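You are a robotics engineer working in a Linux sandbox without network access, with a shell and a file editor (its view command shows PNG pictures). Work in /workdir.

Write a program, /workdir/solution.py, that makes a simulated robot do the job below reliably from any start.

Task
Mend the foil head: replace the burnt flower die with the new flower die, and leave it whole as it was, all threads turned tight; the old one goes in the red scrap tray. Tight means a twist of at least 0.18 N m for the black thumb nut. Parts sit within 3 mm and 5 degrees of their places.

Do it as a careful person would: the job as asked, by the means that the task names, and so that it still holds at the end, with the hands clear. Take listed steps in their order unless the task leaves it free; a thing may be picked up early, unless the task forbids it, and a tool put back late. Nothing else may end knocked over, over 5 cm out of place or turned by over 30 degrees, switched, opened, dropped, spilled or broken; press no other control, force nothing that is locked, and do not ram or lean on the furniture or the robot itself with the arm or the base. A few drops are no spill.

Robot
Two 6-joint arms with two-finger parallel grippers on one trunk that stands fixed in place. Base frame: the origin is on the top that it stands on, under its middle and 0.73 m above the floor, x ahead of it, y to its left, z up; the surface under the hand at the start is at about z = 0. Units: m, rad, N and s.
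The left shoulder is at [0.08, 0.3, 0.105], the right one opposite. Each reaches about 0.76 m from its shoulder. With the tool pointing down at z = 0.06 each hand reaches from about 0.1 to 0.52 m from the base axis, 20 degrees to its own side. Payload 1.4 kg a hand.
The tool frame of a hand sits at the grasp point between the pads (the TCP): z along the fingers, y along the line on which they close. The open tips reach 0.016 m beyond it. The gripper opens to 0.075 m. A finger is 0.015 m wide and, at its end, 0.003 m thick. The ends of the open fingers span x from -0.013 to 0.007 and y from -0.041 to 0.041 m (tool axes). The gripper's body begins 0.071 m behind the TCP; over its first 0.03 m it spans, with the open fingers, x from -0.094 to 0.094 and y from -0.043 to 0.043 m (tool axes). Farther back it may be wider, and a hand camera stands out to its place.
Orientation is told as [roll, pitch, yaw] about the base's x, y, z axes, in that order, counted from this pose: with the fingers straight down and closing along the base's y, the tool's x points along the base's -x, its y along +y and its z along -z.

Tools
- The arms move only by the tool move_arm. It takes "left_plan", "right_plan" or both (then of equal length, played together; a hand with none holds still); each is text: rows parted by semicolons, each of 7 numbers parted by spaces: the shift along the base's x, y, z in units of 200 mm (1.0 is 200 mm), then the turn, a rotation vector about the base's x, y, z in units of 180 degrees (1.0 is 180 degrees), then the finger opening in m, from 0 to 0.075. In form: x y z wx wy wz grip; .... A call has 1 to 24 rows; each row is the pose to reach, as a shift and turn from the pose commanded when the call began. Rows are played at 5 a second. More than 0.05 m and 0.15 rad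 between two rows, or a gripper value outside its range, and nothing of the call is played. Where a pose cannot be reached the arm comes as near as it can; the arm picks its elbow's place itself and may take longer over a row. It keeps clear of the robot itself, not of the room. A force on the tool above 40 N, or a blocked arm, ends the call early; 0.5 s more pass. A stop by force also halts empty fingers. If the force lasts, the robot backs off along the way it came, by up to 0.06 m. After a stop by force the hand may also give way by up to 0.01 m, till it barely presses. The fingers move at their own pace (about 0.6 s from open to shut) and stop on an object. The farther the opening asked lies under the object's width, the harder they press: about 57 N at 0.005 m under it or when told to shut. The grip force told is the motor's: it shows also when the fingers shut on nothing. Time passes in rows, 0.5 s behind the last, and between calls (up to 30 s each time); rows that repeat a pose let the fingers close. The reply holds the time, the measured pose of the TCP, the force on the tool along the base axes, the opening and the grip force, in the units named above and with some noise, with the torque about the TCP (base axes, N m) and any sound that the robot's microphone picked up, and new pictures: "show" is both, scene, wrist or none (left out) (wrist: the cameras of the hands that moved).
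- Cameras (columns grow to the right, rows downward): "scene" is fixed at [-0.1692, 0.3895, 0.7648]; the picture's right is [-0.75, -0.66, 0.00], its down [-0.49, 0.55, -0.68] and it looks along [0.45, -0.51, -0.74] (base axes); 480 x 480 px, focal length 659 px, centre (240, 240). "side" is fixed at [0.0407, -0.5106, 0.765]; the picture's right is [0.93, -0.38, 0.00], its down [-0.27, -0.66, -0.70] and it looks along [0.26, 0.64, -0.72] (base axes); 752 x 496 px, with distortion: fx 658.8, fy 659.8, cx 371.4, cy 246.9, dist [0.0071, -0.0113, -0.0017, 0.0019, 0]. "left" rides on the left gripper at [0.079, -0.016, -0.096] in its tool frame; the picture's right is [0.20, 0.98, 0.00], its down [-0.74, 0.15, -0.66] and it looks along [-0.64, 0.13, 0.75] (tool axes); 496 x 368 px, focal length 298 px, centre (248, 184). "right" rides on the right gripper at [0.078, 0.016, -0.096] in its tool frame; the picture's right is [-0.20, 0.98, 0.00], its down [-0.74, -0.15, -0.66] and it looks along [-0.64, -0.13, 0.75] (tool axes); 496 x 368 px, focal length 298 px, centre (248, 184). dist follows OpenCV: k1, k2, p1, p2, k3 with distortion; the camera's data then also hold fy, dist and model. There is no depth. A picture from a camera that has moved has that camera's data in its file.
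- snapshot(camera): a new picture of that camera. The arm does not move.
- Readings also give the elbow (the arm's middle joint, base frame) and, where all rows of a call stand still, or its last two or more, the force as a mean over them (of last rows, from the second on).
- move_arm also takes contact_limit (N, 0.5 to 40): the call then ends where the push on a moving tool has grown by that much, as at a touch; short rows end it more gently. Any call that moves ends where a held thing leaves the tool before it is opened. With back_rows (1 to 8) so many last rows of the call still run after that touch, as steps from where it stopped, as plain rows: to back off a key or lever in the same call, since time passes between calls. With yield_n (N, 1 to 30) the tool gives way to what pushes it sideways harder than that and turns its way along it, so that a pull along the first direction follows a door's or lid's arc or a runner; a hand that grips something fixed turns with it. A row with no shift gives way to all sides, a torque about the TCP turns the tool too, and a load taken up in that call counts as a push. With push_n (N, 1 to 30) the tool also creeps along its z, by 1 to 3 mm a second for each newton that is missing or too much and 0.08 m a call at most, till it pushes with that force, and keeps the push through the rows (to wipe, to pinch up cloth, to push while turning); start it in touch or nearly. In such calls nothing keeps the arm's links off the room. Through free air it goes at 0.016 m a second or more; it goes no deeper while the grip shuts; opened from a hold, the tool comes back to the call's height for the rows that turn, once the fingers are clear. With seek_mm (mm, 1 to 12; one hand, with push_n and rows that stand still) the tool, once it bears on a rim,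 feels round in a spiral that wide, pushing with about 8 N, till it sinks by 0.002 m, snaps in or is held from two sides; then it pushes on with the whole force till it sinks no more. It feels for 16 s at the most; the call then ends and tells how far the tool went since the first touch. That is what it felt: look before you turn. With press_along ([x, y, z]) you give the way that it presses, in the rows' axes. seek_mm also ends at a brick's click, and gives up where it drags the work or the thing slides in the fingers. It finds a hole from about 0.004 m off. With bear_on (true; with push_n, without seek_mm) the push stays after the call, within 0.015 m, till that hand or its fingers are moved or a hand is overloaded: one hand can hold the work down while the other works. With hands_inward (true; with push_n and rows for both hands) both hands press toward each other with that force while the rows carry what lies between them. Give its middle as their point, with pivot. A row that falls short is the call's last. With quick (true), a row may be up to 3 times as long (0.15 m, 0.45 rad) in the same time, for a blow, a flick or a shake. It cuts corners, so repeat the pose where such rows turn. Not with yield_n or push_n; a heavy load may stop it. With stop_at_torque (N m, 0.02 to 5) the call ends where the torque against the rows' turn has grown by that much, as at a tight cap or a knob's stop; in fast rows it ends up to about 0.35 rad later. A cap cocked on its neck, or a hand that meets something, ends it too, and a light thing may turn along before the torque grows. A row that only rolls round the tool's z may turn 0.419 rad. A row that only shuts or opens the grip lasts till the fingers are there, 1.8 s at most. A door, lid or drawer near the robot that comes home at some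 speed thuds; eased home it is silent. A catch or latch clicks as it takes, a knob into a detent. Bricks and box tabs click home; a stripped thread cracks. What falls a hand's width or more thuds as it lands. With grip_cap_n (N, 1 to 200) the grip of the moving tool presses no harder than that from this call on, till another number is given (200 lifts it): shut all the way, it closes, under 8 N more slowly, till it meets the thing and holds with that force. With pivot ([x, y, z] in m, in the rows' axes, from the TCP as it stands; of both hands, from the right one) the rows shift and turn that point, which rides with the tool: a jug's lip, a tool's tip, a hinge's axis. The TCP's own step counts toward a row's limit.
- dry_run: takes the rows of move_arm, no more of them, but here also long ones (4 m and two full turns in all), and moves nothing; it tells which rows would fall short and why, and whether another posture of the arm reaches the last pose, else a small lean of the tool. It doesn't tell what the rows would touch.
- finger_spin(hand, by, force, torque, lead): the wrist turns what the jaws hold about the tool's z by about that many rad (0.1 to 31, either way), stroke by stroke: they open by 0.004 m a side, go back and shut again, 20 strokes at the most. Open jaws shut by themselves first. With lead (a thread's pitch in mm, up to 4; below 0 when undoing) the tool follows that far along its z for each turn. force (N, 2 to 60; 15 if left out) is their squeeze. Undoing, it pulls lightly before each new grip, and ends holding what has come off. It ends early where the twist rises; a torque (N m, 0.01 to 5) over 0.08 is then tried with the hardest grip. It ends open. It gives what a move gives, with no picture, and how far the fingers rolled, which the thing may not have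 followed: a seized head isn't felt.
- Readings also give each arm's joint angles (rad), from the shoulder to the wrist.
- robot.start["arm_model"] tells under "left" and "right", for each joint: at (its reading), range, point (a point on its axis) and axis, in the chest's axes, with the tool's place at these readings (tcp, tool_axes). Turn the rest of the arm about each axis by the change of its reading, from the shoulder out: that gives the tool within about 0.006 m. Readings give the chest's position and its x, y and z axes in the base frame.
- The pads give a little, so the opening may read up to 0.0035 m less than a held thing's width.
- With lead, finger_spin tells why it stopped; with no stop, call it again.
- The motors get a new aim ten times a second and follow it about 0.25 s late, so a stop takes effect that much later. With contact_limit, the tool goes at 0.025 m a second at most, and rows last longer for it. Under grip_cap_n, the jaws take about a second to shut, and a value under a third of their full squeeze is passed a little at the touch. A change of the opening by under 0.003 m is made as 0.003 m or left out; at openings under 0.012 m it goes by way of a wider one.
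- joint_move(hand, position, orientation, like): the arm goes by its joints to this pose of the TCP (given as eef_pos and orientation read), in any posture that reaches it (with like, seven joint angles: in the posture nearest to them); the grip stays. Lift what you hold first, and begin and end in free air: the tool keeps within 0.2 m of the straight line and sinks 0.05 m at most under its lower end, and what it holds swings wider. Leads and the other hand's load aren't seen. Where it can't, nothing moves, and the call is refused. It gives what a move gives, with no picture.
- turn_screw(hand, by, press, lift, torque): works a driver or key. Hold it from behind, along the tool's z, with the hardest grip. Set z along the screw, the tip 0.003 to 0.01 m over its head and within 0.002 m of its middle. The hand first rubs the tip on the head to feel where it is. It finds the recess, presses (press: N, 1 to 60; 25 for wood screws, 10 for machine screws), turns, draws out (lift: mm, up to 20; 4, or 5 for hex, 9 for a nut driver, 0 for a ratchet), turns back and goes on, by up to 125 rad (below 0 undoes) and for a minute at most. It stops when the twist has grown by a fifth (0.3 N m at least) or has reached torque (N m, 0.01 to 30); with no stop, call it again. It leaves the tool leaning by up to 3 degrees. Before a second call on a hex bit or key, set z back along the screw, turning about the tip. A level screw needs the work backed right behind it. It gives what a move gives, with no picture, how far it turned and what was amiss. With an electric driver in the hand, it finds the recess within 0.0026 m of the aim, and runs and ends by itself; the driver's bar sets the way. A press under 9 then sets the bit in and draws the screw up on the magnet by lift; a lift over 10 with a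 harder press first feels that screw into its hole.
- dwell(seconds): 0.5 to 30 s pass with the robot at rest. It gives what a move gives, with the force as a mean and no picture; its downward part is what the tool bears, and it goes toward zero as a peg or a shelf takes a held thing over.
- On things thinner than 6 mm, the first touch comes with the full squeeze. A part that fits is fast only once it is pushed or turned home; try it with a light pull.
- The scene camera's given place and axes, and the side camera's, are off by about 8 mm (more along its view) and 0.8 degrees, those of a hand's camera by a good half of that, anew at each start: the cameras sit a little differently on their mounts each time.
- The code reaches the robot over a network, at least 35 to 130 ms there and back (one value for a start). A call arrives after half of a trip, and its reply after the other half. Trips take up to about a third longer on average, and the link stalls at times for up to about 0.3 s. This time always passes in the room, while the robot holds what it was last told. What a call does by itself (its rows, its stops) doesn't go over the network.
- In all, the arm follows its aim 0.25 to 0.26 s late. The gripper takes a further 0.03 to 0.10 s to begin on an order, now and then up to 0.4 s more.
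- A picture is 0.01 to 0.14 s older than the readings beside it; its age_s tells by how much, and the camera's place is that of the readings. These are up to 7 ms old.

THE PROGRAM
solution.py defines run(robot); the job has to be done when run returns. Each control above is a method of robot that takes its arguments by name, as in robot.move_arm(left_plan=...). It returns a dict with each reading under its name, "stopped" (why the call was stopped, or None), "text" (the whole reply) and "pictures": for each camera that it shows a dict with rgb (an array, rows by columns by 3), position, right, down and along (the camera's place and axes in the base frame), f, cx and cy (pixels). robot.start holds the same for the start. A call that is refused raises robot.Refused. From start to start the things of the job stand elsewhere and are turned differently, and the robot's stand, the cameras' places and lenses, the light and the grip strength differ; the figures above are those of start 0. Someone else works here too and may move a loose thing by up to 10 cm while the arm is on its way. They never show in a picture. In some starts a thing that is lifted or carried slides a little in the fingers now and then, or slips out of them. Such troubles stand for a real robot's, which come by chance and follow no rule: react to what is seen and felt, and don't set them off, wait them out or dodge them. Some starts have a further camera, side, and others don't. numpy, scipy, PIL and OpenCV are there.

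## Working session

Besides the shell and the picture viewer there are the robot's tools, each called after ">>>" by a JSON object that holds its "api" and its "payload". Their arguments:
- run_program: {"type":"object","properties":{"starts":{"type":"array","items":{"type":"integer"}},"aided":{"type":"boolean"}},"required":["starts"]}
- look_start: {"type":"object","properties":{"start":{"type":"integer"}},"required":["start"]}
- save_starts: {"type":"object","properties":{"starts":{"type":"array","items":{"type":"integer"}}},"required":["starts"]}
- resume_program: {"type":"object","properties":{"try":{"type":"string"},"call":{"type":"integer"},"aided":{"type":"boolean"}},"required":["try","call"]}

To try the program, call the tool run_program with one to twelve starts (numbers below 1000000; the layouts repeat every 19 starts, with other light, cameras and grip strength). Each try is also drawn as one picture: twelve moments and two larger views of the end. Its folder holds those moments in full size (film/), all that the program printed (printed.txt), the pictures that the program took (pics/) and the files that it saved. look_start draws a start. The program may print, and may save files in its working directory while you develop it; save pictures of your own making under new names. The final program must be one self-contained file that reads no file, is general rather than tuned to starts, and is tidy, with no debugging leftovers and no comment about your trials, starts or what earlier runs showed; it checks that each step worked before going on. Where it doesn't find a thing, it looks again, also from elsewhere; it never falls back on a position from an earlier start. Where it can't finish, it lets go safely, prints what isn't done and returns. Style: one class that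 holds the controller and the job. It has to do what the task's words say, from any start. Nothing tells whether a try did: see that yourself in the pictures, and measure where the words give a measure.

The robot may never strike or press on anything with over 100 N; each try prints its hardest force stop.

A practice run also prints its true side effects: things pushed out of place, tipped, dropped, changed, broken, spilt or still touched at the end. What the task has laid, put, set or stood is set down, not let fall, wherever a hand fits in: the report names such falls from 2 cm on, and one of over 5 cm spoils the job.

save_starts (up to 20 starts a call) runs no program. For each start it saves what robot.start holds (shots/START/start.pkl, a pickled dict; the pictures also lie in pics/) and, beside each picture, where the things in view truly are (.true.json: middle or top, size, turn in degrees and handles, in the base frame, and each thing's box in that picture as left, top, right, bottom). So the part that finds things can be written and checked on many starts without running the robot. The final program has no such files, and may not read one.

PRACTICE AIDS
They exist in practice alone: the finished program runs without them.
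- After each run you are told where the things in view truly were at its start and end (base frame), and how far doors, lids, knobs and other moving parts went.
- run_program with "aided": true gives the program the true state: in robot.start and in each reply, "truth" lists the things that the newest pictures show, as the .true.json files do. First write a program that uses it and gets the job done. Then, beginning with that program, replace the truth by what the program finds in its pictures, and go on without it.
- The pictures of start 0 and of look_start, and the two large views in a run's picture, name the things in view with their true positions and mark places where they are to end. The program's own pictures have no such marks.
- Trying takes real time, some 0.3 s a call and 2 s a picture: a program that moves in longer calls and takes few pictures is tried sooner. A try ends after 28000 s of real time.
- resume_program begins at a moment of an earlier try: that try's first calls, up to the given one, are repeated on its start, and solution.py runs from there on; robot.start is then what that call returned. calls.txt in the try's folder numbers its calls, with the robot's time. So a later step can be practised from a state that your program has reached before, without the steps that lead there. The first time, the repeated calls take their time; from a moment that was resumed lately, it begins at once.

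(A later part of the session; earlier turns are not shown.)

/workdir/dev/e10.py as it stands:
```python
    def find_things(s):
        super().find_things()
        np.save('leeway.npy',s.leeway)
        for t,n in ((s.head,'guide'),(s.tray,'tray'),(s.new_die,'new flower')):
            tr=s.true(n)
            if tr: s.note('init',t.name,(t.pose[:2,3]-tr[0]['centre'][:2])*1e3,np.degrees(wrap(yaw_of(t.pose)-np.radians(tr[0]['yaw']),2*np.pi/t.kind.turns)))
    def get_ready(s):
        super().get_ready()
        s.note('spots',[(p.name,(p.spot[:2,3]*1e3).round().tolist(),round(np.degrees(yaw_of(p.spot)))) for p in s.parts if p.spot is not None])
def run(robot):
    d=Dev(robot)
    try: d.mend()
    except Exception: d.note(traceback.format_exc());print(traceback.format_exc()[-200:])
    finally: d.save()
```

View /tmp/m.png

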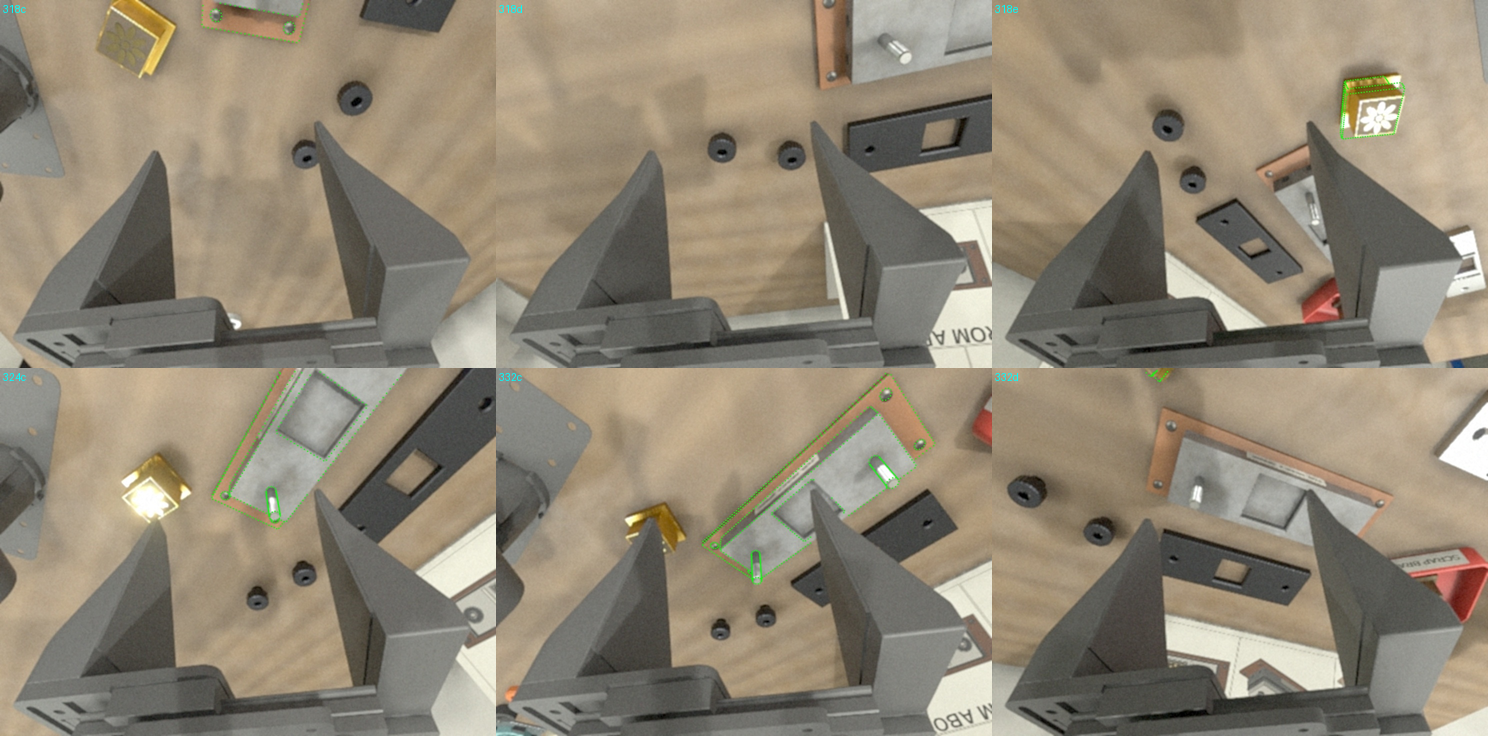

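```bash
cd /workdir; ls; wc -l src/*.py dev/*.py; cat mk.sh; cat src/a_geom.py src/b_models.py
```

```text
dev
mk.sh
pics
runs
shots
solution.py
src
src_v1
start0
   169 src/a_geom.py
   111 src/b_models.py
   266 src/c_vision.py
    58 src/d_kin.py
   276 src/e_job.py
   268 src/f_see.py
   357 src/g_hand.py
   108 src/h_main.py
    41 dev/base.py
    28 dev/col.py
    19 dev/col2.py
   157 dev/ctl.py
    23 dev/det.py
    19 dev/diecol.py
    21 dev/e1.py
    14 dev/e10.py
    30 dev/e11.py
     9 dev/e12.py
    17 dev/e13.py
    31 dev/e2.py
    20 dev/e3.py
    27 dev/e4.py
    40 dev/e5.py
    65 dev/e6.py
    31 dev/e7.py
    24 dev/e8.py
    24 dev/e9.py
    71 dev/fitfinger.py
    35 dev/headfits.py
    51 dev/hooks.py
    29 dev/kin.py
    14 dev/lee.py
    34 dev/lib.py
    26 dev/mont.py
    25 dev/nutfit.py
     6 dev/ov.py
     9 dev/p.py
    20 dev/plot.py
    22 dev/replay.py
    17 dev/shapes.py
   156 dev/vis.py
    16 dev/zoom.py
  2784 total
#!/bin/bash
cd /workdir && cat src/[a-h]_*.py dev/hooks.py dev/e10.py $( [ -n "$1" ] && echo dev/$1.py ) > solution.py && python3 -c "import ast;ast.parse(open('solution.py').read())"; python3 -m pyflakes solution.py 2>/dev/null | head
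"""Mend the foil head: swap the burnt flower die for the new one and build the head up again."""
import itertools
import re
from types import SimpleNamespace as Record

import cv2
import numpy as np
from numpy.linalg import inv, norm
from scipy.linalg import block_diag
from scipy.ndimage import distance_transform_edt
from scipy.spatial.transform import Rotation

MM = 1e-3
UP = np.array([0.0, 0.0, 1.0])
FINGERS_DOWN = np.diag([-1.0, 1.0, -1.0])
SIDE = {"left": 1, "right": -1}


# ---------------------------------------------------------------- poses (4 x 4 matrices)

def frame(axes=np.eye(3), place=(0, 0, 0)):
    pose = np.eye(4)
    pose[:3, :3], pose[:3, 3] = axes, place
    return pose


def turn(vector):
    return cv2.Rodrigues(np.asarray(vector, float))[0]


def flat(place, yaw=0.0):
    return frame(turn(UP * yaw), place)


def pointing_down(place, yaw=0.0):
    return frame(turn(UP * yaw) @ FINGERS_DOWN, place)


def apply(pose, points):
    return np.asarray(points) @ pose[:3, :3].T + pose[:3, 3]


def nudge(pose, step):
    """Shift a pose and turn it about its own origin, both along the base axes."""
    return frame(turn(step[3:]) @ pose[:3, :3], pose[:3, 3] + step[:3])


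def raised(pose, by):
    return frame(pose[:3, :3], pose[:3, 3] + UP * by)


def at_height(pose, z):
    return raised(pose, z - pose[2, 3])


def offset(to, start):
    """The step with which nudge takes start to to."""
    return np.concatenate([to[:3, 3] - start[:3, 3], cv2.Rodrigues(to[:3, :3] @ start[:3, :3].T)[0].ravel()])


def spun(pose, angle):
    """The pose turned about the vertical through its origin."""
    return nudge(pose, np.array([0, 0, 0, 0, 0, angle]))


def yaw_of(pose):
    return np.arctan2(-pose[0, 1], pose[1, 1])


def tilt_of(pose):
    return np.arccos(np.clip(pose[2, 2], -1, 1))


def wrap(angle, period=2 * np.pi):
    return (angle + period / 2) % period - period / 2


def apart(a, b):
    """The level distance between two poses."""
    return norm(a[:2, 3] - b[:2, 3])


def spread(across, height, tilt, yaw):
    """Standard deviations of a pose, given in mm and degrees."""
    return np.r_[np.array([across, across, height]) * MM, np.radians([tilt, tilt, yaw])]


# ---------------------------------------------------------------- edge models (sizes in mm)

def shape(points=(), tangents=(), boxes=(), drums=()):
    """Points on a thing's edges with their directions, and the boxes and upright drums that hide them."""
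    return Record(points=np.reshape(points, (-1, 3)), tangents=np.reshape(tangents, (-1, 3)),
                  boxes=np.reshape(boxes, (-1, 2, 3)), drums=np.reshape(drums, (-1, 5)))


def join(*shapes):
    return shape(*(np.concatenate(field) for field in zip(*(vars(s).values() for s in shapes))))


def moved(model, x, y, z):
    by = np.array([x, y, z]) * MM
    return shape(model.points + by, model.tangents, model.boxes + by, model.drums + (by[0], by[1], 0, by[2], by[2]))


def line(a, b, pitch=2.0):
    a, b = np.array(a, float), np.array(b, float)
    count = max(1, int(norm(b - a) / pitch))
    return shape((a + np.outer((np.arange(count) + 0.5) / count, b - a)) * MM, [(b - a) / norm(b - a)] * count)


def rectangle(x, y, z, pitch=2.0):
    corners = [(x, y, z), (-x, y, z), (-x, -y, z), (x, -y, z)]
    return join(*(line(corners[i - 1], corners[i], pitch) for i in range(4)))


def ring(radius, z, pitch=2.0):
    angle = np.linspace(0, 2 * np.pi, max(12, int(2 * np.pi * radius / pitch)), endpoint=False)
    cos, sin = np.cos(angle), np.sin(angle)
    return shape(np.c_[radius * cos, radius * sin, z + 0 * cos] * MM, np.c_[-sin, cos, 0 * cos])


def block(x, y, foot, top, window=0, pitch=2.0):
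    edges = [rectangle(x, y, foot, pitch), rectangle(x, y, top, pitch)]
    if top - foot > 7:
        edges += [line((a, b, foot + 1), (a, b, top - 1), pitch) for a in (x, -x) for b in (y, -y)]
    pieces = [(-x, -y, x, y)]
    if window:
        edges += [rectangle(window, window, top, pitch), rectangle(window, window, foot, pitch)]
        pieces = [(-x, -y, -window, y), (window, -y, x, y), (-x, -y, x, -window), (-x, window, x, y)]
    boxes = [[(a + 0.15, b + 0.15, foot + 0.05), (c - 0.15, d - 0.15, top - 0.15)] for a, b, c, d in pieces]
    return join(shape(boxes=np.array(boxes) * MM), *edges)


def drum(radius, foot, top):
    return join(shape(drums=np.array([0, 0, radius, foot, top]) * MM), ring(radius, foot))


def hidden(model, eye, points):
    """Which points the model's body hides from the eye (all in the model's frame)."""
    sight = eye - points
    sight = np.where(abs(sight) < 1e-9, 1e-9, sight)
    out = np.zeros(len(points), bool)
    for low, high in model.boxes:
        a, b = (low - points) / sight, (high - points) / sight
        out |= np.maximum(np.minimum(a, b).max(1), 0) < np.minimum(np.maximum(a, b).min(1), 1)
    for x, y, radius, foot, top in model.drums:
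        a, b = (foot + 0.05 * MM - points[:, 2]) / sight[:, 2], (top - 0.2 * MM - points[:, 2]) / sight[:, 2]
        enter, leave = np.maximum(np.minimum(a, b), 0), np.minimum(np.maximum(a, b), 1)
        start, way = points[:, :2] - (x, y), sight[:, :2]
        nearest = np.clip(-(start * way).sum(1) / (way ** 2).sum(1), enter, leave)
        out |= (enter < leave) & (norm(start + nearest[:, None] * way, axis=1) < radius - 0.2 * MM)
    return out


def outline(model, eye):
    """The edge points and drum contours that the eye can see."""
    points, tangents = [model.points], [model.tangents]
    for x, y, radius, foot, top in model.drums:
        way = eye[:2] - (x, y)
        if norm(way) > 2 * radius:
            z = np.arange(foot + MM, top, 1.5 * MM)
            for angle in np.arctan2(way[1], way[0]) + np.array([1, -1]) * np.arccos(radius / norm(way)):
                points.append(np.c_[0 * z + x + radius * np.cos(angle), 0 * z + y + radius * np.sin(angle), z])
                tangents.append(np.tile(UP, (len(z), 1)))
    points, tangents = np.vstack(points), np.vstack(tangents)
    seen = ~hidden(model, eye, points)
    return points[seen], tangents[seen]




def pair(model, x):
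    return join(moved(model, x, 0, 0), moved(model, -x, 0, 0))


def flower(z):
    """The die's relief: eight petals round a dot."""
    angle = np.linspace(0, 2 * np.pi, 12, endpoint=False)
    points = np.c_[8.7 + 4.9 * np.cos(angle), 2.4 * np.sin(angle), z + 0 * angle]
    tangents = np.c_[-4.9 * np.sin(angle), 2.4 * np.cos(angle), 0 * angle]
    turns = [turn(UP * i * np.pi / 4).T for i in range(8)]
    return join(*(shape(points @ axes * MM, tangents / norm(tangents, axis=1, keepdims=True) @ axes) for axes in turns))


def basin(x, y, top):
    """A tray with thin walls; its round corners are left out."""
    edges = [line(a, b, 3) for inset, z in ((0, 0), (0, top), (3.3, 4)) for side in (1, -1)
             for a, b in (((9 - x, side * (y - inset), z), (x - 9, side * (y - inset), z)),
                          ((side * (x - inset), 9 - y, z), (side * (x - inset), y - 9, z)))]
    x, y, top = x - 0.2, y - 0.2, top - 0.2
    walls = [[(-x, -y, 0.1), (x, y, 3.8)], [(-x, -y, 1), (x, 3 - y, top)], [(-x, y - 3, 1), (x, y, top)],
             [(-x, -y, 1), (3 - x, y, top)], [(x - 3, -y, 1), (x, y, top)]]
    return join(shape(boxes=np.array(walls) * MM), *edges)


def kind(model, half, height, turns=2, falls=(), **sizes):
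    """A thing's model, size, turns of symmetry, the tilts at which it can lie, and points over its foot and top.

    A part is held by its width at its waist, with the TCP at the height grip, and its weight makes the arm sag."""
    x, y, z = np.meshgrid(*(np.linspace(-size, size, int(size / 9) + 2) for size in half), (0, height))
    return Record(model=model, half=np.array(half) * MM, height=height * MM, turns=turns, falls=falls,
                  hull=np.c_[x.ravel(), y.ravel(), z.ravel()] * MM, **{name: size * MM for name, size in sizes.items()})


STUD_X, STUD_TOP, THREAD_START, PITCH, POCKET_TOP = 64, 60.5 * MM, 52 * MM, 1.25 * MM, 24 * MM
BASE = kind(join(block(105, 36, -0.4, 4.2, pitch=3), block(84, 28, 5, 24, window=22.6, pitch=3),
                 shape(boxes=np.array([(-23, -23, 4), (23, 23, 15.8)]) * MM),
                 pair(join(drum(4, 24, 60), ring(4, 60)), STUD_X),
                 pair(moved(ring(4, 5), 0, 26.5, 0), 96), pair(moved(ring(4, 5), 0, -26.5, 0), 96)), (84, 30), 55)
FRAME = kind(join(block(82, 29, 0, 10, window=17.6, pitch=3), pair(ring(5.6, 10), STUD_X)),
             (82, 29), 10, waist=5, grip=18, width=58, sag=4)
GUIDE = kind(join(block(78, 26, 0, 10, window=21.1, pitch=3), pair(ring(5.6, 10), STUD_X),
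                  pair(pair(line((0, -22, 11), (0, 22, 11), 3), 2), 29)),
             (78, 26), 12, waist=5, grip=19, width=52, sag=4)
NUT = kind(join(drum(12.85, 10, 21), drum(7, 0, 10), ring(12, 22, 1.5), ring(4.6, 22)),
           (12, 12), 22, turns=12, falls=(1.05, 1.57, 3.14), waist=16, grip=24.5, width=25, sag=0.5)
DIE = kind(join(block(21, 21, 0, 8), block(16, 16, 8, 31.3), flower(31.8)),
           (21, 21), 32, turns=4, falls=(1.78, 3.14), waist=20, grip=30, width=32, sag=5.5)
TRAY = kind(basin(60, 50, 30), (60, 50), 30)


def fingers(gap, eye):
    """The contour of the two fingers in the tool frame, as the hand's camera sees it."""
    edges = []
    for side in (1, -1):
        tip, far_tip, back, bend, knee, far_root = np.array(
            [(5.7, -0.19, 16.06), (-6.53, -0.26, 15), (6.27, 2.61, 16.93), (6.4, 7.57, -10.94),
             (6.38, 24.62, -51.89), (-63.03, 2.87, -48.52)]) * (1, side, 1) + (0, side * gap / MM / 2, 0)
        pieces = [(back, bend, 0.02, 0.88, 2), (bend, knee, 0.1, 0.87, 2), (tip, back, 0.15, 0.85, 0.6)]
        if eye[1] * side < gap / 2 - 0.004:
            pieces += [(far_tip, far_root, 0.02, 0.76, 3), (tip, far_tip, 0.1, 0.9, 1.8)]
        edges += [line(a + (b - a) * start, a + (b - a) * end, pitch) for a, b, start, end, pitch in pieces]
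    return join(*edges)


def gripper_hulls(gap):
    """Convex pieces, in the tool frame, that cover the gripper in its own camera's picture."""
    end = [(7.5, -1, 17.5), (-8, -1, 16.5), (7.5, 3.8, 18), (-8, 3.8, 16.5)]
    bend = [(7.5, -1, -10), (-32, -1, -10), (7.5, 8.5, -10), (-32, 8.5, -10)]
    root = [(9, 0, -70), (-82, 0, -68), (8, 26, -50), (-50, 26, -50), (8, 26, -70)]
    body = [(x, y, z) for x, z in ((9, -57), (20, -72), (-70, -62)) for y in (90, -90)]
    return [(np.array(piece) * MM + (0, gap / 2, 0)) * (1, side, 1)
            for piece in (end + bend, bend + root) for side in (1, -1)] + [np.array(body) * MM]


def gripper_points(gap):
    """Points all over the gripper, in the tool frame."""
    boxes = [((94, -94), (43, -43), (-71,)), ((60, 110), (40, -40), (-85, -130)), ((40, -40), (40, -40), (-230,))]
    hulls = gripper_hulls(gap) + [np.array(list(itertools.product(*box))) * MM for box in boxes]
    return np.vstack([(hull[:, None] + hull)[np.triu_indices(len(hull))] / 2 for hull in hulls])


def tipped(sort, pose, ground):
    """How a part comes to rest when it is let down from a level pose: it tips till its middle can sink no lower."""
    x, y = np.meshgrid(*(np.linspace(0.5 * MM - size, size - 0.5 * MM, int(size / 0.0025) + 2) for size in sort.half))
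    sole = np.c_[x.ravel(), y.ravel(), np.full(x.size, MM)]
    sole = sole[(heights(sort, np.eye(4), sole, 0) > 0) & (norm(abs(sole[:, :2]) - (STUD_X * MM, 0), axis=1) > 5.6 * MM)]
    slopes = np.reshape(np.mgrid[-9:10, -9:10].T, (-1, 2)) / 9
    slopes = slopes * (0.3 + abs(slopes)) * (min(0.7, 0.032 / sort.half[0]), 0.7)
    needed = (ground(apply(pose, sole)) - slopes @ sole[:, :2].T).max(1)
    along, across = np.arctan(slopes[needed.argmin()])
    return at_height(pose @ frame(turn((across, -along, 0))), needed.min())


def heights(sort, pose, points, margin):
    """The height of a thing under these points, grown sideways by margin."""
    if tilt_of(pose) > 0.15:
        hull = apply(pose, sort.hull)
        near = norm(points[..., None, :2] - hull[:, :2], axis=-1) < margin + 0.012
        return (near * hull[:, 2]).max(-1)
    local = apply(inv(flat(pose[:3, 3], yaw_of(pose))), points)[..., :2]
    height = np.zeros(points.shape[:-1])
    for low, high in sort.model.boxes:
        inside = ((local > low[:2] - margin) & (local < high[:2] + margin)).all(-1)
        height = np.maximum(height, (pose[2, 3] + high[2]) * inside)
    for x, y, radius, _, top in sort.model.drums:
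        height = np.maximum(height, (pose[2, 3] + top) * (norm(local - (x, y), axis=-1) < radius + margin))
    return height
```

```bash
cd /workdir; cat src/c_vision.py src/d_kin.py
```

```text
# ---------------------------------------------------------------- pictures

def camera_pose(picture):
    axes = np.array([picture["right"], picture["down"], picture["along"]], float).T
    return frame(Rotation.from_matrix(axes).as_matrix(), picture["position"])


def make_view(picture, pose):
    """A picture without distortion, its colour gradients and the pose that its camera is taken to have."""
    rgb = np.ascontiguousarray(picture["rgb"][..., :3])
    focal = np.array([picture["f"], picture.get("fy", picture["f"])], float)
    centre = np.array([picture["cx"], picture["cy"]]) - 0.5
    if picture.get("dist") is not None:
        lens = np.array([[focal[0], 0, centre[0]], [0, focal[1], centre[1]], [0, 0, 1]])
        rgb = cv2.undistort(rgb, lens, np.array(picture["dist"], float))
    tone = cv2.GaussianBlur(np.sqrt(rgb.astype(np.float32) + 6), (0, 0), 0.6)
    return Record(rgb=rgb, pose=pose, focal=focal, centre=centre, size=np.array(rgb.shape[1::-1]),
                  du=cv2.Scharr(tone, -1, 1, 0) / 32, dv=cv2.Scharr(tone, -1, 0, 1) / 32,
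                  open=np.ones(rgb.shape[:2], np.uint8), maps=None, colours=None, hand=None, held=[])


def project(view, points):
    local = (np.asarray(points) - view.pose[:3, 3]) @ view.pose[:3, :3]
    return local[..., :2] / np.maximum(local[..., 2:], 0.01) * view.focal + view.centre


def ray(view, pixels):
    slope = (np.asarray(pixels, float) - view.centre) / view.focal
    return np.concatenate([slope, np.ones(slope.shape[:-1] + (1,))], -1) @ view.pose[:3, :3].T


def on_level(view, pixels, z):
    way = ray(view, pixels)
    return view.pose[:3, 3] + way * (z - view.pose[2, 3]) / np.minimum(way[..., 2:], -1e-3)


def cover(view, points):
    """Leave the hull of these points out of all later measuring."""
    hull = cv2.convexHull(np.clip(project(view, points), -5000, 5000).round().astype(np.int32))
    cv2.fillConvexPoly(view.open, hull, 0)
    cv2.polylines(view.open, [hull], True, 0, 3)


def in_sight(view, pixels):
    index = np.clip(pixels, 0, view.size - 1).round().astype(int)
    return (pixels > 2).all(-1) & (pixels < view.size - 3).all(-1) & (view.open[index[..., 1], index[..., 0]] > 0)


def visible_edges(view, model, pose, others=(), whole=False):
    """The model's edge points in the base frame, their pixels and their normals in the picture."""
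    points, tangents = outline(model, apply(inv(pose), view.pose[:3, 3]))
    points, tangents = apply(pose, points), tangents @ pose[:3, :3].T
    pixels = project(view, points)
    keep = in_sight(view, pixels) | whole
    for other, place in others:
        keep &= ~hidden(other, apply(inv(place), view.pose[:3, 3]), apply(inv(place), points))
    along = project(view, points + tangents * 1e-4) - pixels
    along /= norm(along, axis=1, keepdims=True) + 1e-12
    return points[keep], pixels[keep], (along[:, ::-1] * (1, -1))[keep]


def explain(view, model, pose, others):
    """Leave the edges of a known thing out of all later measuring."""
    _, pixels, normals = visible_edges(view, model, pose, others)
    along = 3 * normals[:, ::-1] * (1, -1)
    cv2.polylines(view.open, np.stack([pixels - along, pixels + along], 1).round().astype(np.int32), False, 0, 2)


def firmness(contrast):
    contrast = np.maximum(contrast, 0)
    return contrast ** 2 / (contrast ** 2 + 0.35 ** 2)


def crossings(view, pixels, normals, reach):
    """Where picture edges cross each normal (in pixels from its point), and how firm they are."""
    steps = np.arange(-reach, reach + 0.01, 0.5)
    du = dv = 0
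    for aside in (-1.2, 0, 1.2):
        spots = (pixels + aside * normals[:, ::-1] * (1, -1))[:, None] + normals[:, None] * steps[:, None]
        du = du + cv2.remap(view.du, spots.astype(np.float32), None, cv2.INTER_LINEAR) / 3
        dv = dv + cv2.remap(view.dv, spots.astype(np.float32), None, cv2.INTER_LINEAR) / 3
    nu, nv = normals[:, None, :1], normals[:, None, 1:]
    across = norm(du * nu + dv * nv, axis=-1)
    contrast = (across - norm(du * nv - dv * nu, axis=-1))[:, 1:-1]
    before, here, after = across[:, :-2], across[:, 1:-1], across[:, 2:]
    peak = (here > before) & (here >= after)
    places = steps[1:-1] + peak * 0.25 * (before - after) / np.minimum(before - 2 * here + after, -1e-6)
    return places, peak * firmness(contrast) * (1 + 0.1 * np.clip(contrast, 0, 3))


def fit(view, model, pose, doubt, others=(), widths=(4, 2.5, 1.5, 1, 0.8), expected=None):
    """Pull a model onto the picture's edges. The match is the share of its edge points that found one."""
    expected = pose if expected is None else expected
    stiffness = np.diag(doubt ** -2.0)
    for width in widths:
        points, pixels, normals = visible_edges(view, model, pose, others)
        if len(points) < 12:
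            return Record(pose=pose, match=0.0, count=0, information=np.zeros((6, 6)))
        places, firm = crossings(view, pixels, normals, np.ceil(2.5 * width) + 1)
        local = apply(inv(pose), points)
        for _ in range(3):
            points = apply(pose, local)
            now = project(view, points)
            miss = places - ((now - pixels) * normals).sum(1)[:, None]
            votes = firm * np.exp(-0.5 * (miss / width) ** 2)
            total = votes.sum(1)
            weight = total / (total + 0.4) / (2 * max(width, 1) ** 2)
            slope = np.stack([((project(view, points + 1e-5 * axis) - now) * normals).sum(1) / 1e-5
                              for axis in np.eye(3)], 1)
            slope = np.hstack([slope, np.cross(points - pose[:3, 3], slope)])
            information = slope.T @ (slope * weight[:, None])
            pull = 1.3 * slope.T @ (weight * (votes * miss).sum(1) / (total + 1e-9))
            pose = nudge(pose, np.linalg.solve(information + stiffness, pull - stiffness @ offset(pose, expected)))
    return Record(pose=pose, match=np.minimum(votes.max(1), 1).mean(), count=len(points), information=information)


def edge_maps(view):
    """For twelve directions, how much more of an edge each pixel is than its surroundings."""
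    if view.maps is None:
        maps = []
        for angle in np.arange(12) * np.pi / 12:
            cos, sin = np.float32(np.cos(angle)), np.float32(np.sin(angle))
            edge = firmness(norm(view.du * cos + view.dv * sin, axis=-1) - 1.5 * norm(view.du * sin - view.dv * cos, axis=-1))
            edge = cv2.GaussianBlur(edge, (0, 0), 1.2)
            maps.append((edge - 0.7 * cv2.blur(edge, (15, 15))) * view.open)
        view.maps = np.pad(np.array(maps), ((0, 0), (1, 1), (1, 1)))
    return view.maps


def search(view, model, guesses, reach, doubt, others=(), level=False, tries=5):
    """Slide each guessed pose over the picture by up to reach pixels, fit the best ones and give the best fit.

    With level the guesses keep their height, else their distance from the camera."""
    maps, steps, eye = edge_maps(view), np.arange(-reach, reach + 1, 2, dtype=int), view.pose[:3, 3]
    found = []
    for pose in guesses:
        _, pixels, normals = visible_edges(view, model, pose, whole=True)
        every = max(1, len(pixels) // 200)
        pixels, normals = pixels[::every].round().astype(int) + 1, normals[::every]
        layer = np.round(np.arctan2(normals[:, 1], normals[:, 0]) * 12 / np.pi).astype(int) % 12
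        u, v = (np.clip(pixels[:, [i]] + steps, 0, view.size[i] + 1) for i in (0, 1))
        score = maps[layer[:, None, None], v[:, :, None], u[:, None, :]].mean(0)
        row, column = np.unravel_index(score.argmax(), score.shape)
        middle = apply(pose, model.points.mean(0))
        pixel = project(view, middle) + (steps[column], steps[row])
        way = ray(view, pixel)
        place = on_level(view, pixel, middle[2]) if level else eye + way * norm(middle - eye) / norm(way)
        found.append((score.max(), frame(pose[:3, :3], pose[:3, 3] + place - middle)))
    found.sort(key=lambda item: -item[0])
    return max((fit(view, model, pose, doubt, others) for _, pose in found[:tries]),
               key=lambda result: result.match * result.count ** 0.3)


def scatter(pose, doubt, count, seed=0):
    draws = np.random.default_rng(seed).normal(size=(count - 1, 6))
    return [pose] + [nudge(pose, draw * doubt) for draw in draws]


def polish(view, model, found, doubt, others=()):
    """Get a fit out of a false match with neighbouring edges by starting it again from nearby."""
    for seed in range(4):
        guesses = scatter(found.pose, np.minimum(spread(4, 5, 2.5, 1.5), doubt), 30, seed)
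        other = search(view, model, guesses, 10, doubt, others, tries=6)
        if other.match < found.match + 0.01:
            break
        found = other
    return found


# ---------------------------------------------------------------- colours, and the table from above

CELL = 0.004
TABLE = np.dstack([*np.mgrid[-10:150, -165:165] * CELL, np.zeros((160, 330))])


def ramp(value, start, end):
    return np.clip((value - start) / (end - start), 0, 1)


def from_above(view, picture, z=0.0, unseen=0.0):
    """The picture as it lies on the cells of the table, raised to z."""
    pixels = project(view, TABLE + UP * z)
    seen = in_sight(view, pixels) & (norm(TABLE - view.pose[:3, 3], axis=-1) < 2.1 * view.pose[2, 3])
    return np.where(seen, cv2.remap(picture, pixels.astype(np.float32), None, cv2.INTER_LINEAR), unseen)


def cell_of(points):
    index = np.clip(((points - TABLE[0, 0]) / CELL)[..., :2].round().astype(int), 0, np.array(TABLE.shape[:2]) - 1)
    return index[..., 0], index[..., 1]


def colours(view):
    """How much each pixel looks like the wooden table or, set against it, grey, dark, gold or red (0 to 1)."""
    if view.colours is None:
        red, green, blue = cv2.split(np.log(cv2.GaussianBlur(view.rgb.astype(np.float32), (0, 0), 1.2) + 6))
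        tint = np.dstack([red - blue, red + blue - 2 * green, green])
        sample = from_above(view, np.ascontiguousarray(tint[..., 0]), unseen=9)
        near = (sample < 0.75) & (TABLE[..., 0] < 0.4)
        sample = np.c_[tuple(from_above(view, np.ascontiguousarray(layer))[near] for layer in cv2.split(tint))]
        wood = np.array([np.percentile(sample[:, 0], 70), 0, 0]) if len(sample) else np.zeros(3)
        for _ in range(6):
            alike = sample[(abs(sample[:, :2] - wood[:2]) < (0.1, 0.2)).all(1)]
            wood = np.median(alike, axis=0) if len(alike) else wood
        warmth, hue, light = cv2.split((tint - wood).astype(np.float32))
        view.colours = {"wood": ramp(abs(warmth - 0.03), 0.2, 0.14) * ramp(abs(hue), 0.22, 0.15),
                        "grey": ramp(warmth, -0.1, -0.22), "dark": ramp(light, -0.35, -0.75),
                        "gold": ramp(hue, -0.12, -0.3) * ramp(warmth, 0.05, 0.25),
                        "red": ramp(hue, 0.3, 0.5) * ramp(warmth, 0.1, 0.3)}
    return view.colours


def patches(view, thing, wanted, count=4):
    """Upright poses, among the wanted cells, at which the picture shows a patch of the thing's colour and size."""
    sort, poses = thing.kind, []
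    size = int(norm(sort.half) / CELL) + 6
    x, y = np.mgrid[-size:size + 1, -size:size + 1] * CELL
    yaws = np.arange(0, 2 * np.pi / sort.turns, 0.1)
    for colour in thing.colours:
        picture, scores = from_above(view, colours(view)[colour], 0.6 * sort.height, 0.15), []
        for cos, sin in zip(np.cos(yaws), np.sin(yaws)):
            beyond = np.maximum(abs(x * cos + y * sin) - sort.half[0], abs(y * cos - x * sin) - sort.half[1])
            inside, around = beyond < 0, (beyond > 0.006) & (beyond < 0.018)
            scores.append(cv2.filter2D(picture, -1, inside / inside.sum() - 0.8 * around / around.sum()))
        best = np.max(scores, axis=0) * wanted
        for _ in range(count):
            cell = np.unravel_index(best.argmax(), best.shape)
            if best[cell] > 0.12:
                poses.append(flat(TABLE[cell], yaws[np.argmax([score[cell] for score in scores])]))
                best[norm(TABLE - TABLE[cell], axis=-1) < 0.015 + sort.half[1]] = 0
    return poses


def graded(view, thing, model, found):
    """Score a fit by its edges, by its colour and by how much of the thing is in sight. Only the new die shines."""
    pixels = project(view, apply(found.pose, thing.kind.hull * (0.75, 0.75, 0.6) + UP * 0.3 * thing.kind.height))
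    u, v = pixels[in_sight(view, pixels)].round().astype(int).T
    own, gold = (np.max([colours(view)[name][v, u] for name in names], axis=0).sum() / max(len(u), 1)
                 for names in (thing.colours, ["gold"]))
    colour = ramp(own, 0, 0.2)
    if thing.kind is DIE:
        colour *= ramp(gold, 0.2, 0.36) if "gold" in thing.colours else ramp(gold, 0.45, 0.32)
    in_view = found.count / max(len(visible_edges(view, model, found.pose, whole=True)[0]), 1)
    found.score, found.view = found.match * colour * min(1, in_view / 0.4), view
    return found


def best_of(fits):
    return max(fits, key=lambda found: found.score, default=Record(score=0.0))


def toppled(sort, pose, tilt):
    """A small part that has fallen over where it would stand at this pose."""
    axes = pose[:3, :3] @ turn((0, tilt, 0))
    return frame(axes, pose[:3, 3] - axes[:, 2] * (1, 1, 0) * sort.waist - UP * (sort.model.points @ axes[2]).min())


def detect(view, thing, model, wanted, others=(), tilt=0.0):
    """Fits of a thing that stands on one of the wanted cells, or has fallen over there by tilt."""
    sort, fits = thing.kind, []
    for pose in patches(view, thing, wanted):
        reach = int(0.016 * view.focal[0] / norm(pose[:3, 3] - view.pose[:3, 3])) // 2 * 2
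        guesses = ([toppled(sort, spun(pose, yaw), tilt) for yaw in np.arange(0, 2 * np.pi, 0.17)] if tilt else
                   [spun(pose, i * 0.003 / sort.half[0]) for i in range(-5, 6)])
        found = search(view, model, guesses, reach, spread(10, 5, 6 if tilt else 2, 6), others, level=True)
        fits.append(graded(view, thing, model, found))
    return fits
# ---------------------------------------------------------------- the arm's geometry

JOINTS = [0, 1, 3, 4, 5, 6]
DEAD_BAND = np.array([7, 17, 17, 12, 13, 20]) * 1e-3       # rad by which friction holds each joint back
SAG = np.array([0, 30, -42, 48, 0, 0]) * 1e-3              # rad by which the links hang off their readings
JOINT_DOUBT = np.array([20, 20, 25, 35, 30, 50]) * 1e-3
LOCAL_ERROR = np.diag(spread(1.0, 1.0, 0.3, 0.3) ** 2)
ROW_UNITS = np.array([0.2, 0.2, 0.2, np.pi, np.pi, np.pi])


def make_chain(start, hand):
    model = start["arm_model"][hand]
    chest = frame(np.array(start["chest axes"], float).T, start["chest position"])
    axes = np.array(model["axis"])[JOINTS] @ chest[:3, :3].T
    tool = frame(Rotation.from_matrix(np.array(model["tool_axes"]).T).as_matrix(), model["tcp"])
    return Record(rest=np.array(model["at"])[JOINTS], limits=np.array(model["range"])[JOINTS] + (0.04, -0.04),
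                  points=apply(chest, np.array(model["point"])[JOINTS]), tool=chest @ tool,
                  axes=axes / norm(axes, axis=1, keepdims=True))


def forward(chain, joints):
    """The tool's pose and the Jacobian at these joint angles."""
    link, axes, points = np.eye(4), [], []
    for axis, point, angle in zip(chain.axes, chain.points, joints - chain.rest):
        axes.append(link[:3, :3] @ axis)
        points.append(apply(link, point))
        rotation = turn(axis * angle)
        link = link @ frame(rotation, point - rotation @ point)
    tool = link @ chain.tool
    return tool, np.vstack([np.cross(axes, tool[:3, 3] - np.array(points)).T, np.transpose(axes)])


def solve(chain, pose):
    """Joint angles for a pose, or as near as the limits allow; the place goes before the direction."""
    joints, scale = chain.rest.copy(), np.array([1, 1, 1, 0.03, 0.03, 0.03])
    way = pose[:2, 3] - chain.points[0, :2]
    joints[0] = np.arctan2(way[1], way[0]) * chain.axes[0, 2]
    joints[5] = wrap(yaw_of(pose) - np.arctan2(way[1], way[0])) * chain.axes[5, 2]
    for _ in range(40):
        joints = np.clip(joints, *chain.limits.T)
        tool, jacobian = forward(chain, joints)
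        miss, free = offset(pose, tool), np.ones(6)
        for _ in range(2):
            slope = jacobian * scale[:, None] * free
            step = np.linalg.solve(slope.T @ slope + 1e-6 * np.eye(6), slope.T @ (miss * scale))
            free = free * ~((joints <= chain.limits[:, 0]) & (step < 0) | (joints >= chain.limits[:, 1]) & (step > 0))
        if abs(step).max() < 2e-4:
            break
        joints = joints + step * min(1, 0.3 / abs(step).max())
    return Record(joints=joints, jacobian=jacobian, tool=tool, short=norm(miss[:3]), lean=norm(miss[3:]))


def shiver(jacobian):
    """The tool's step when all joints turn by their dead band, in the senses that move the tool least."""
    steps = [jacobian @ (DEAD_BAND * (1, *signs)) for signs in itertools.product((1, -1), repeat=5)]
    return min(steps, key=lambda step: norm(step * (1, 1, 1, 0.15, 0.15, 0.15)))
```

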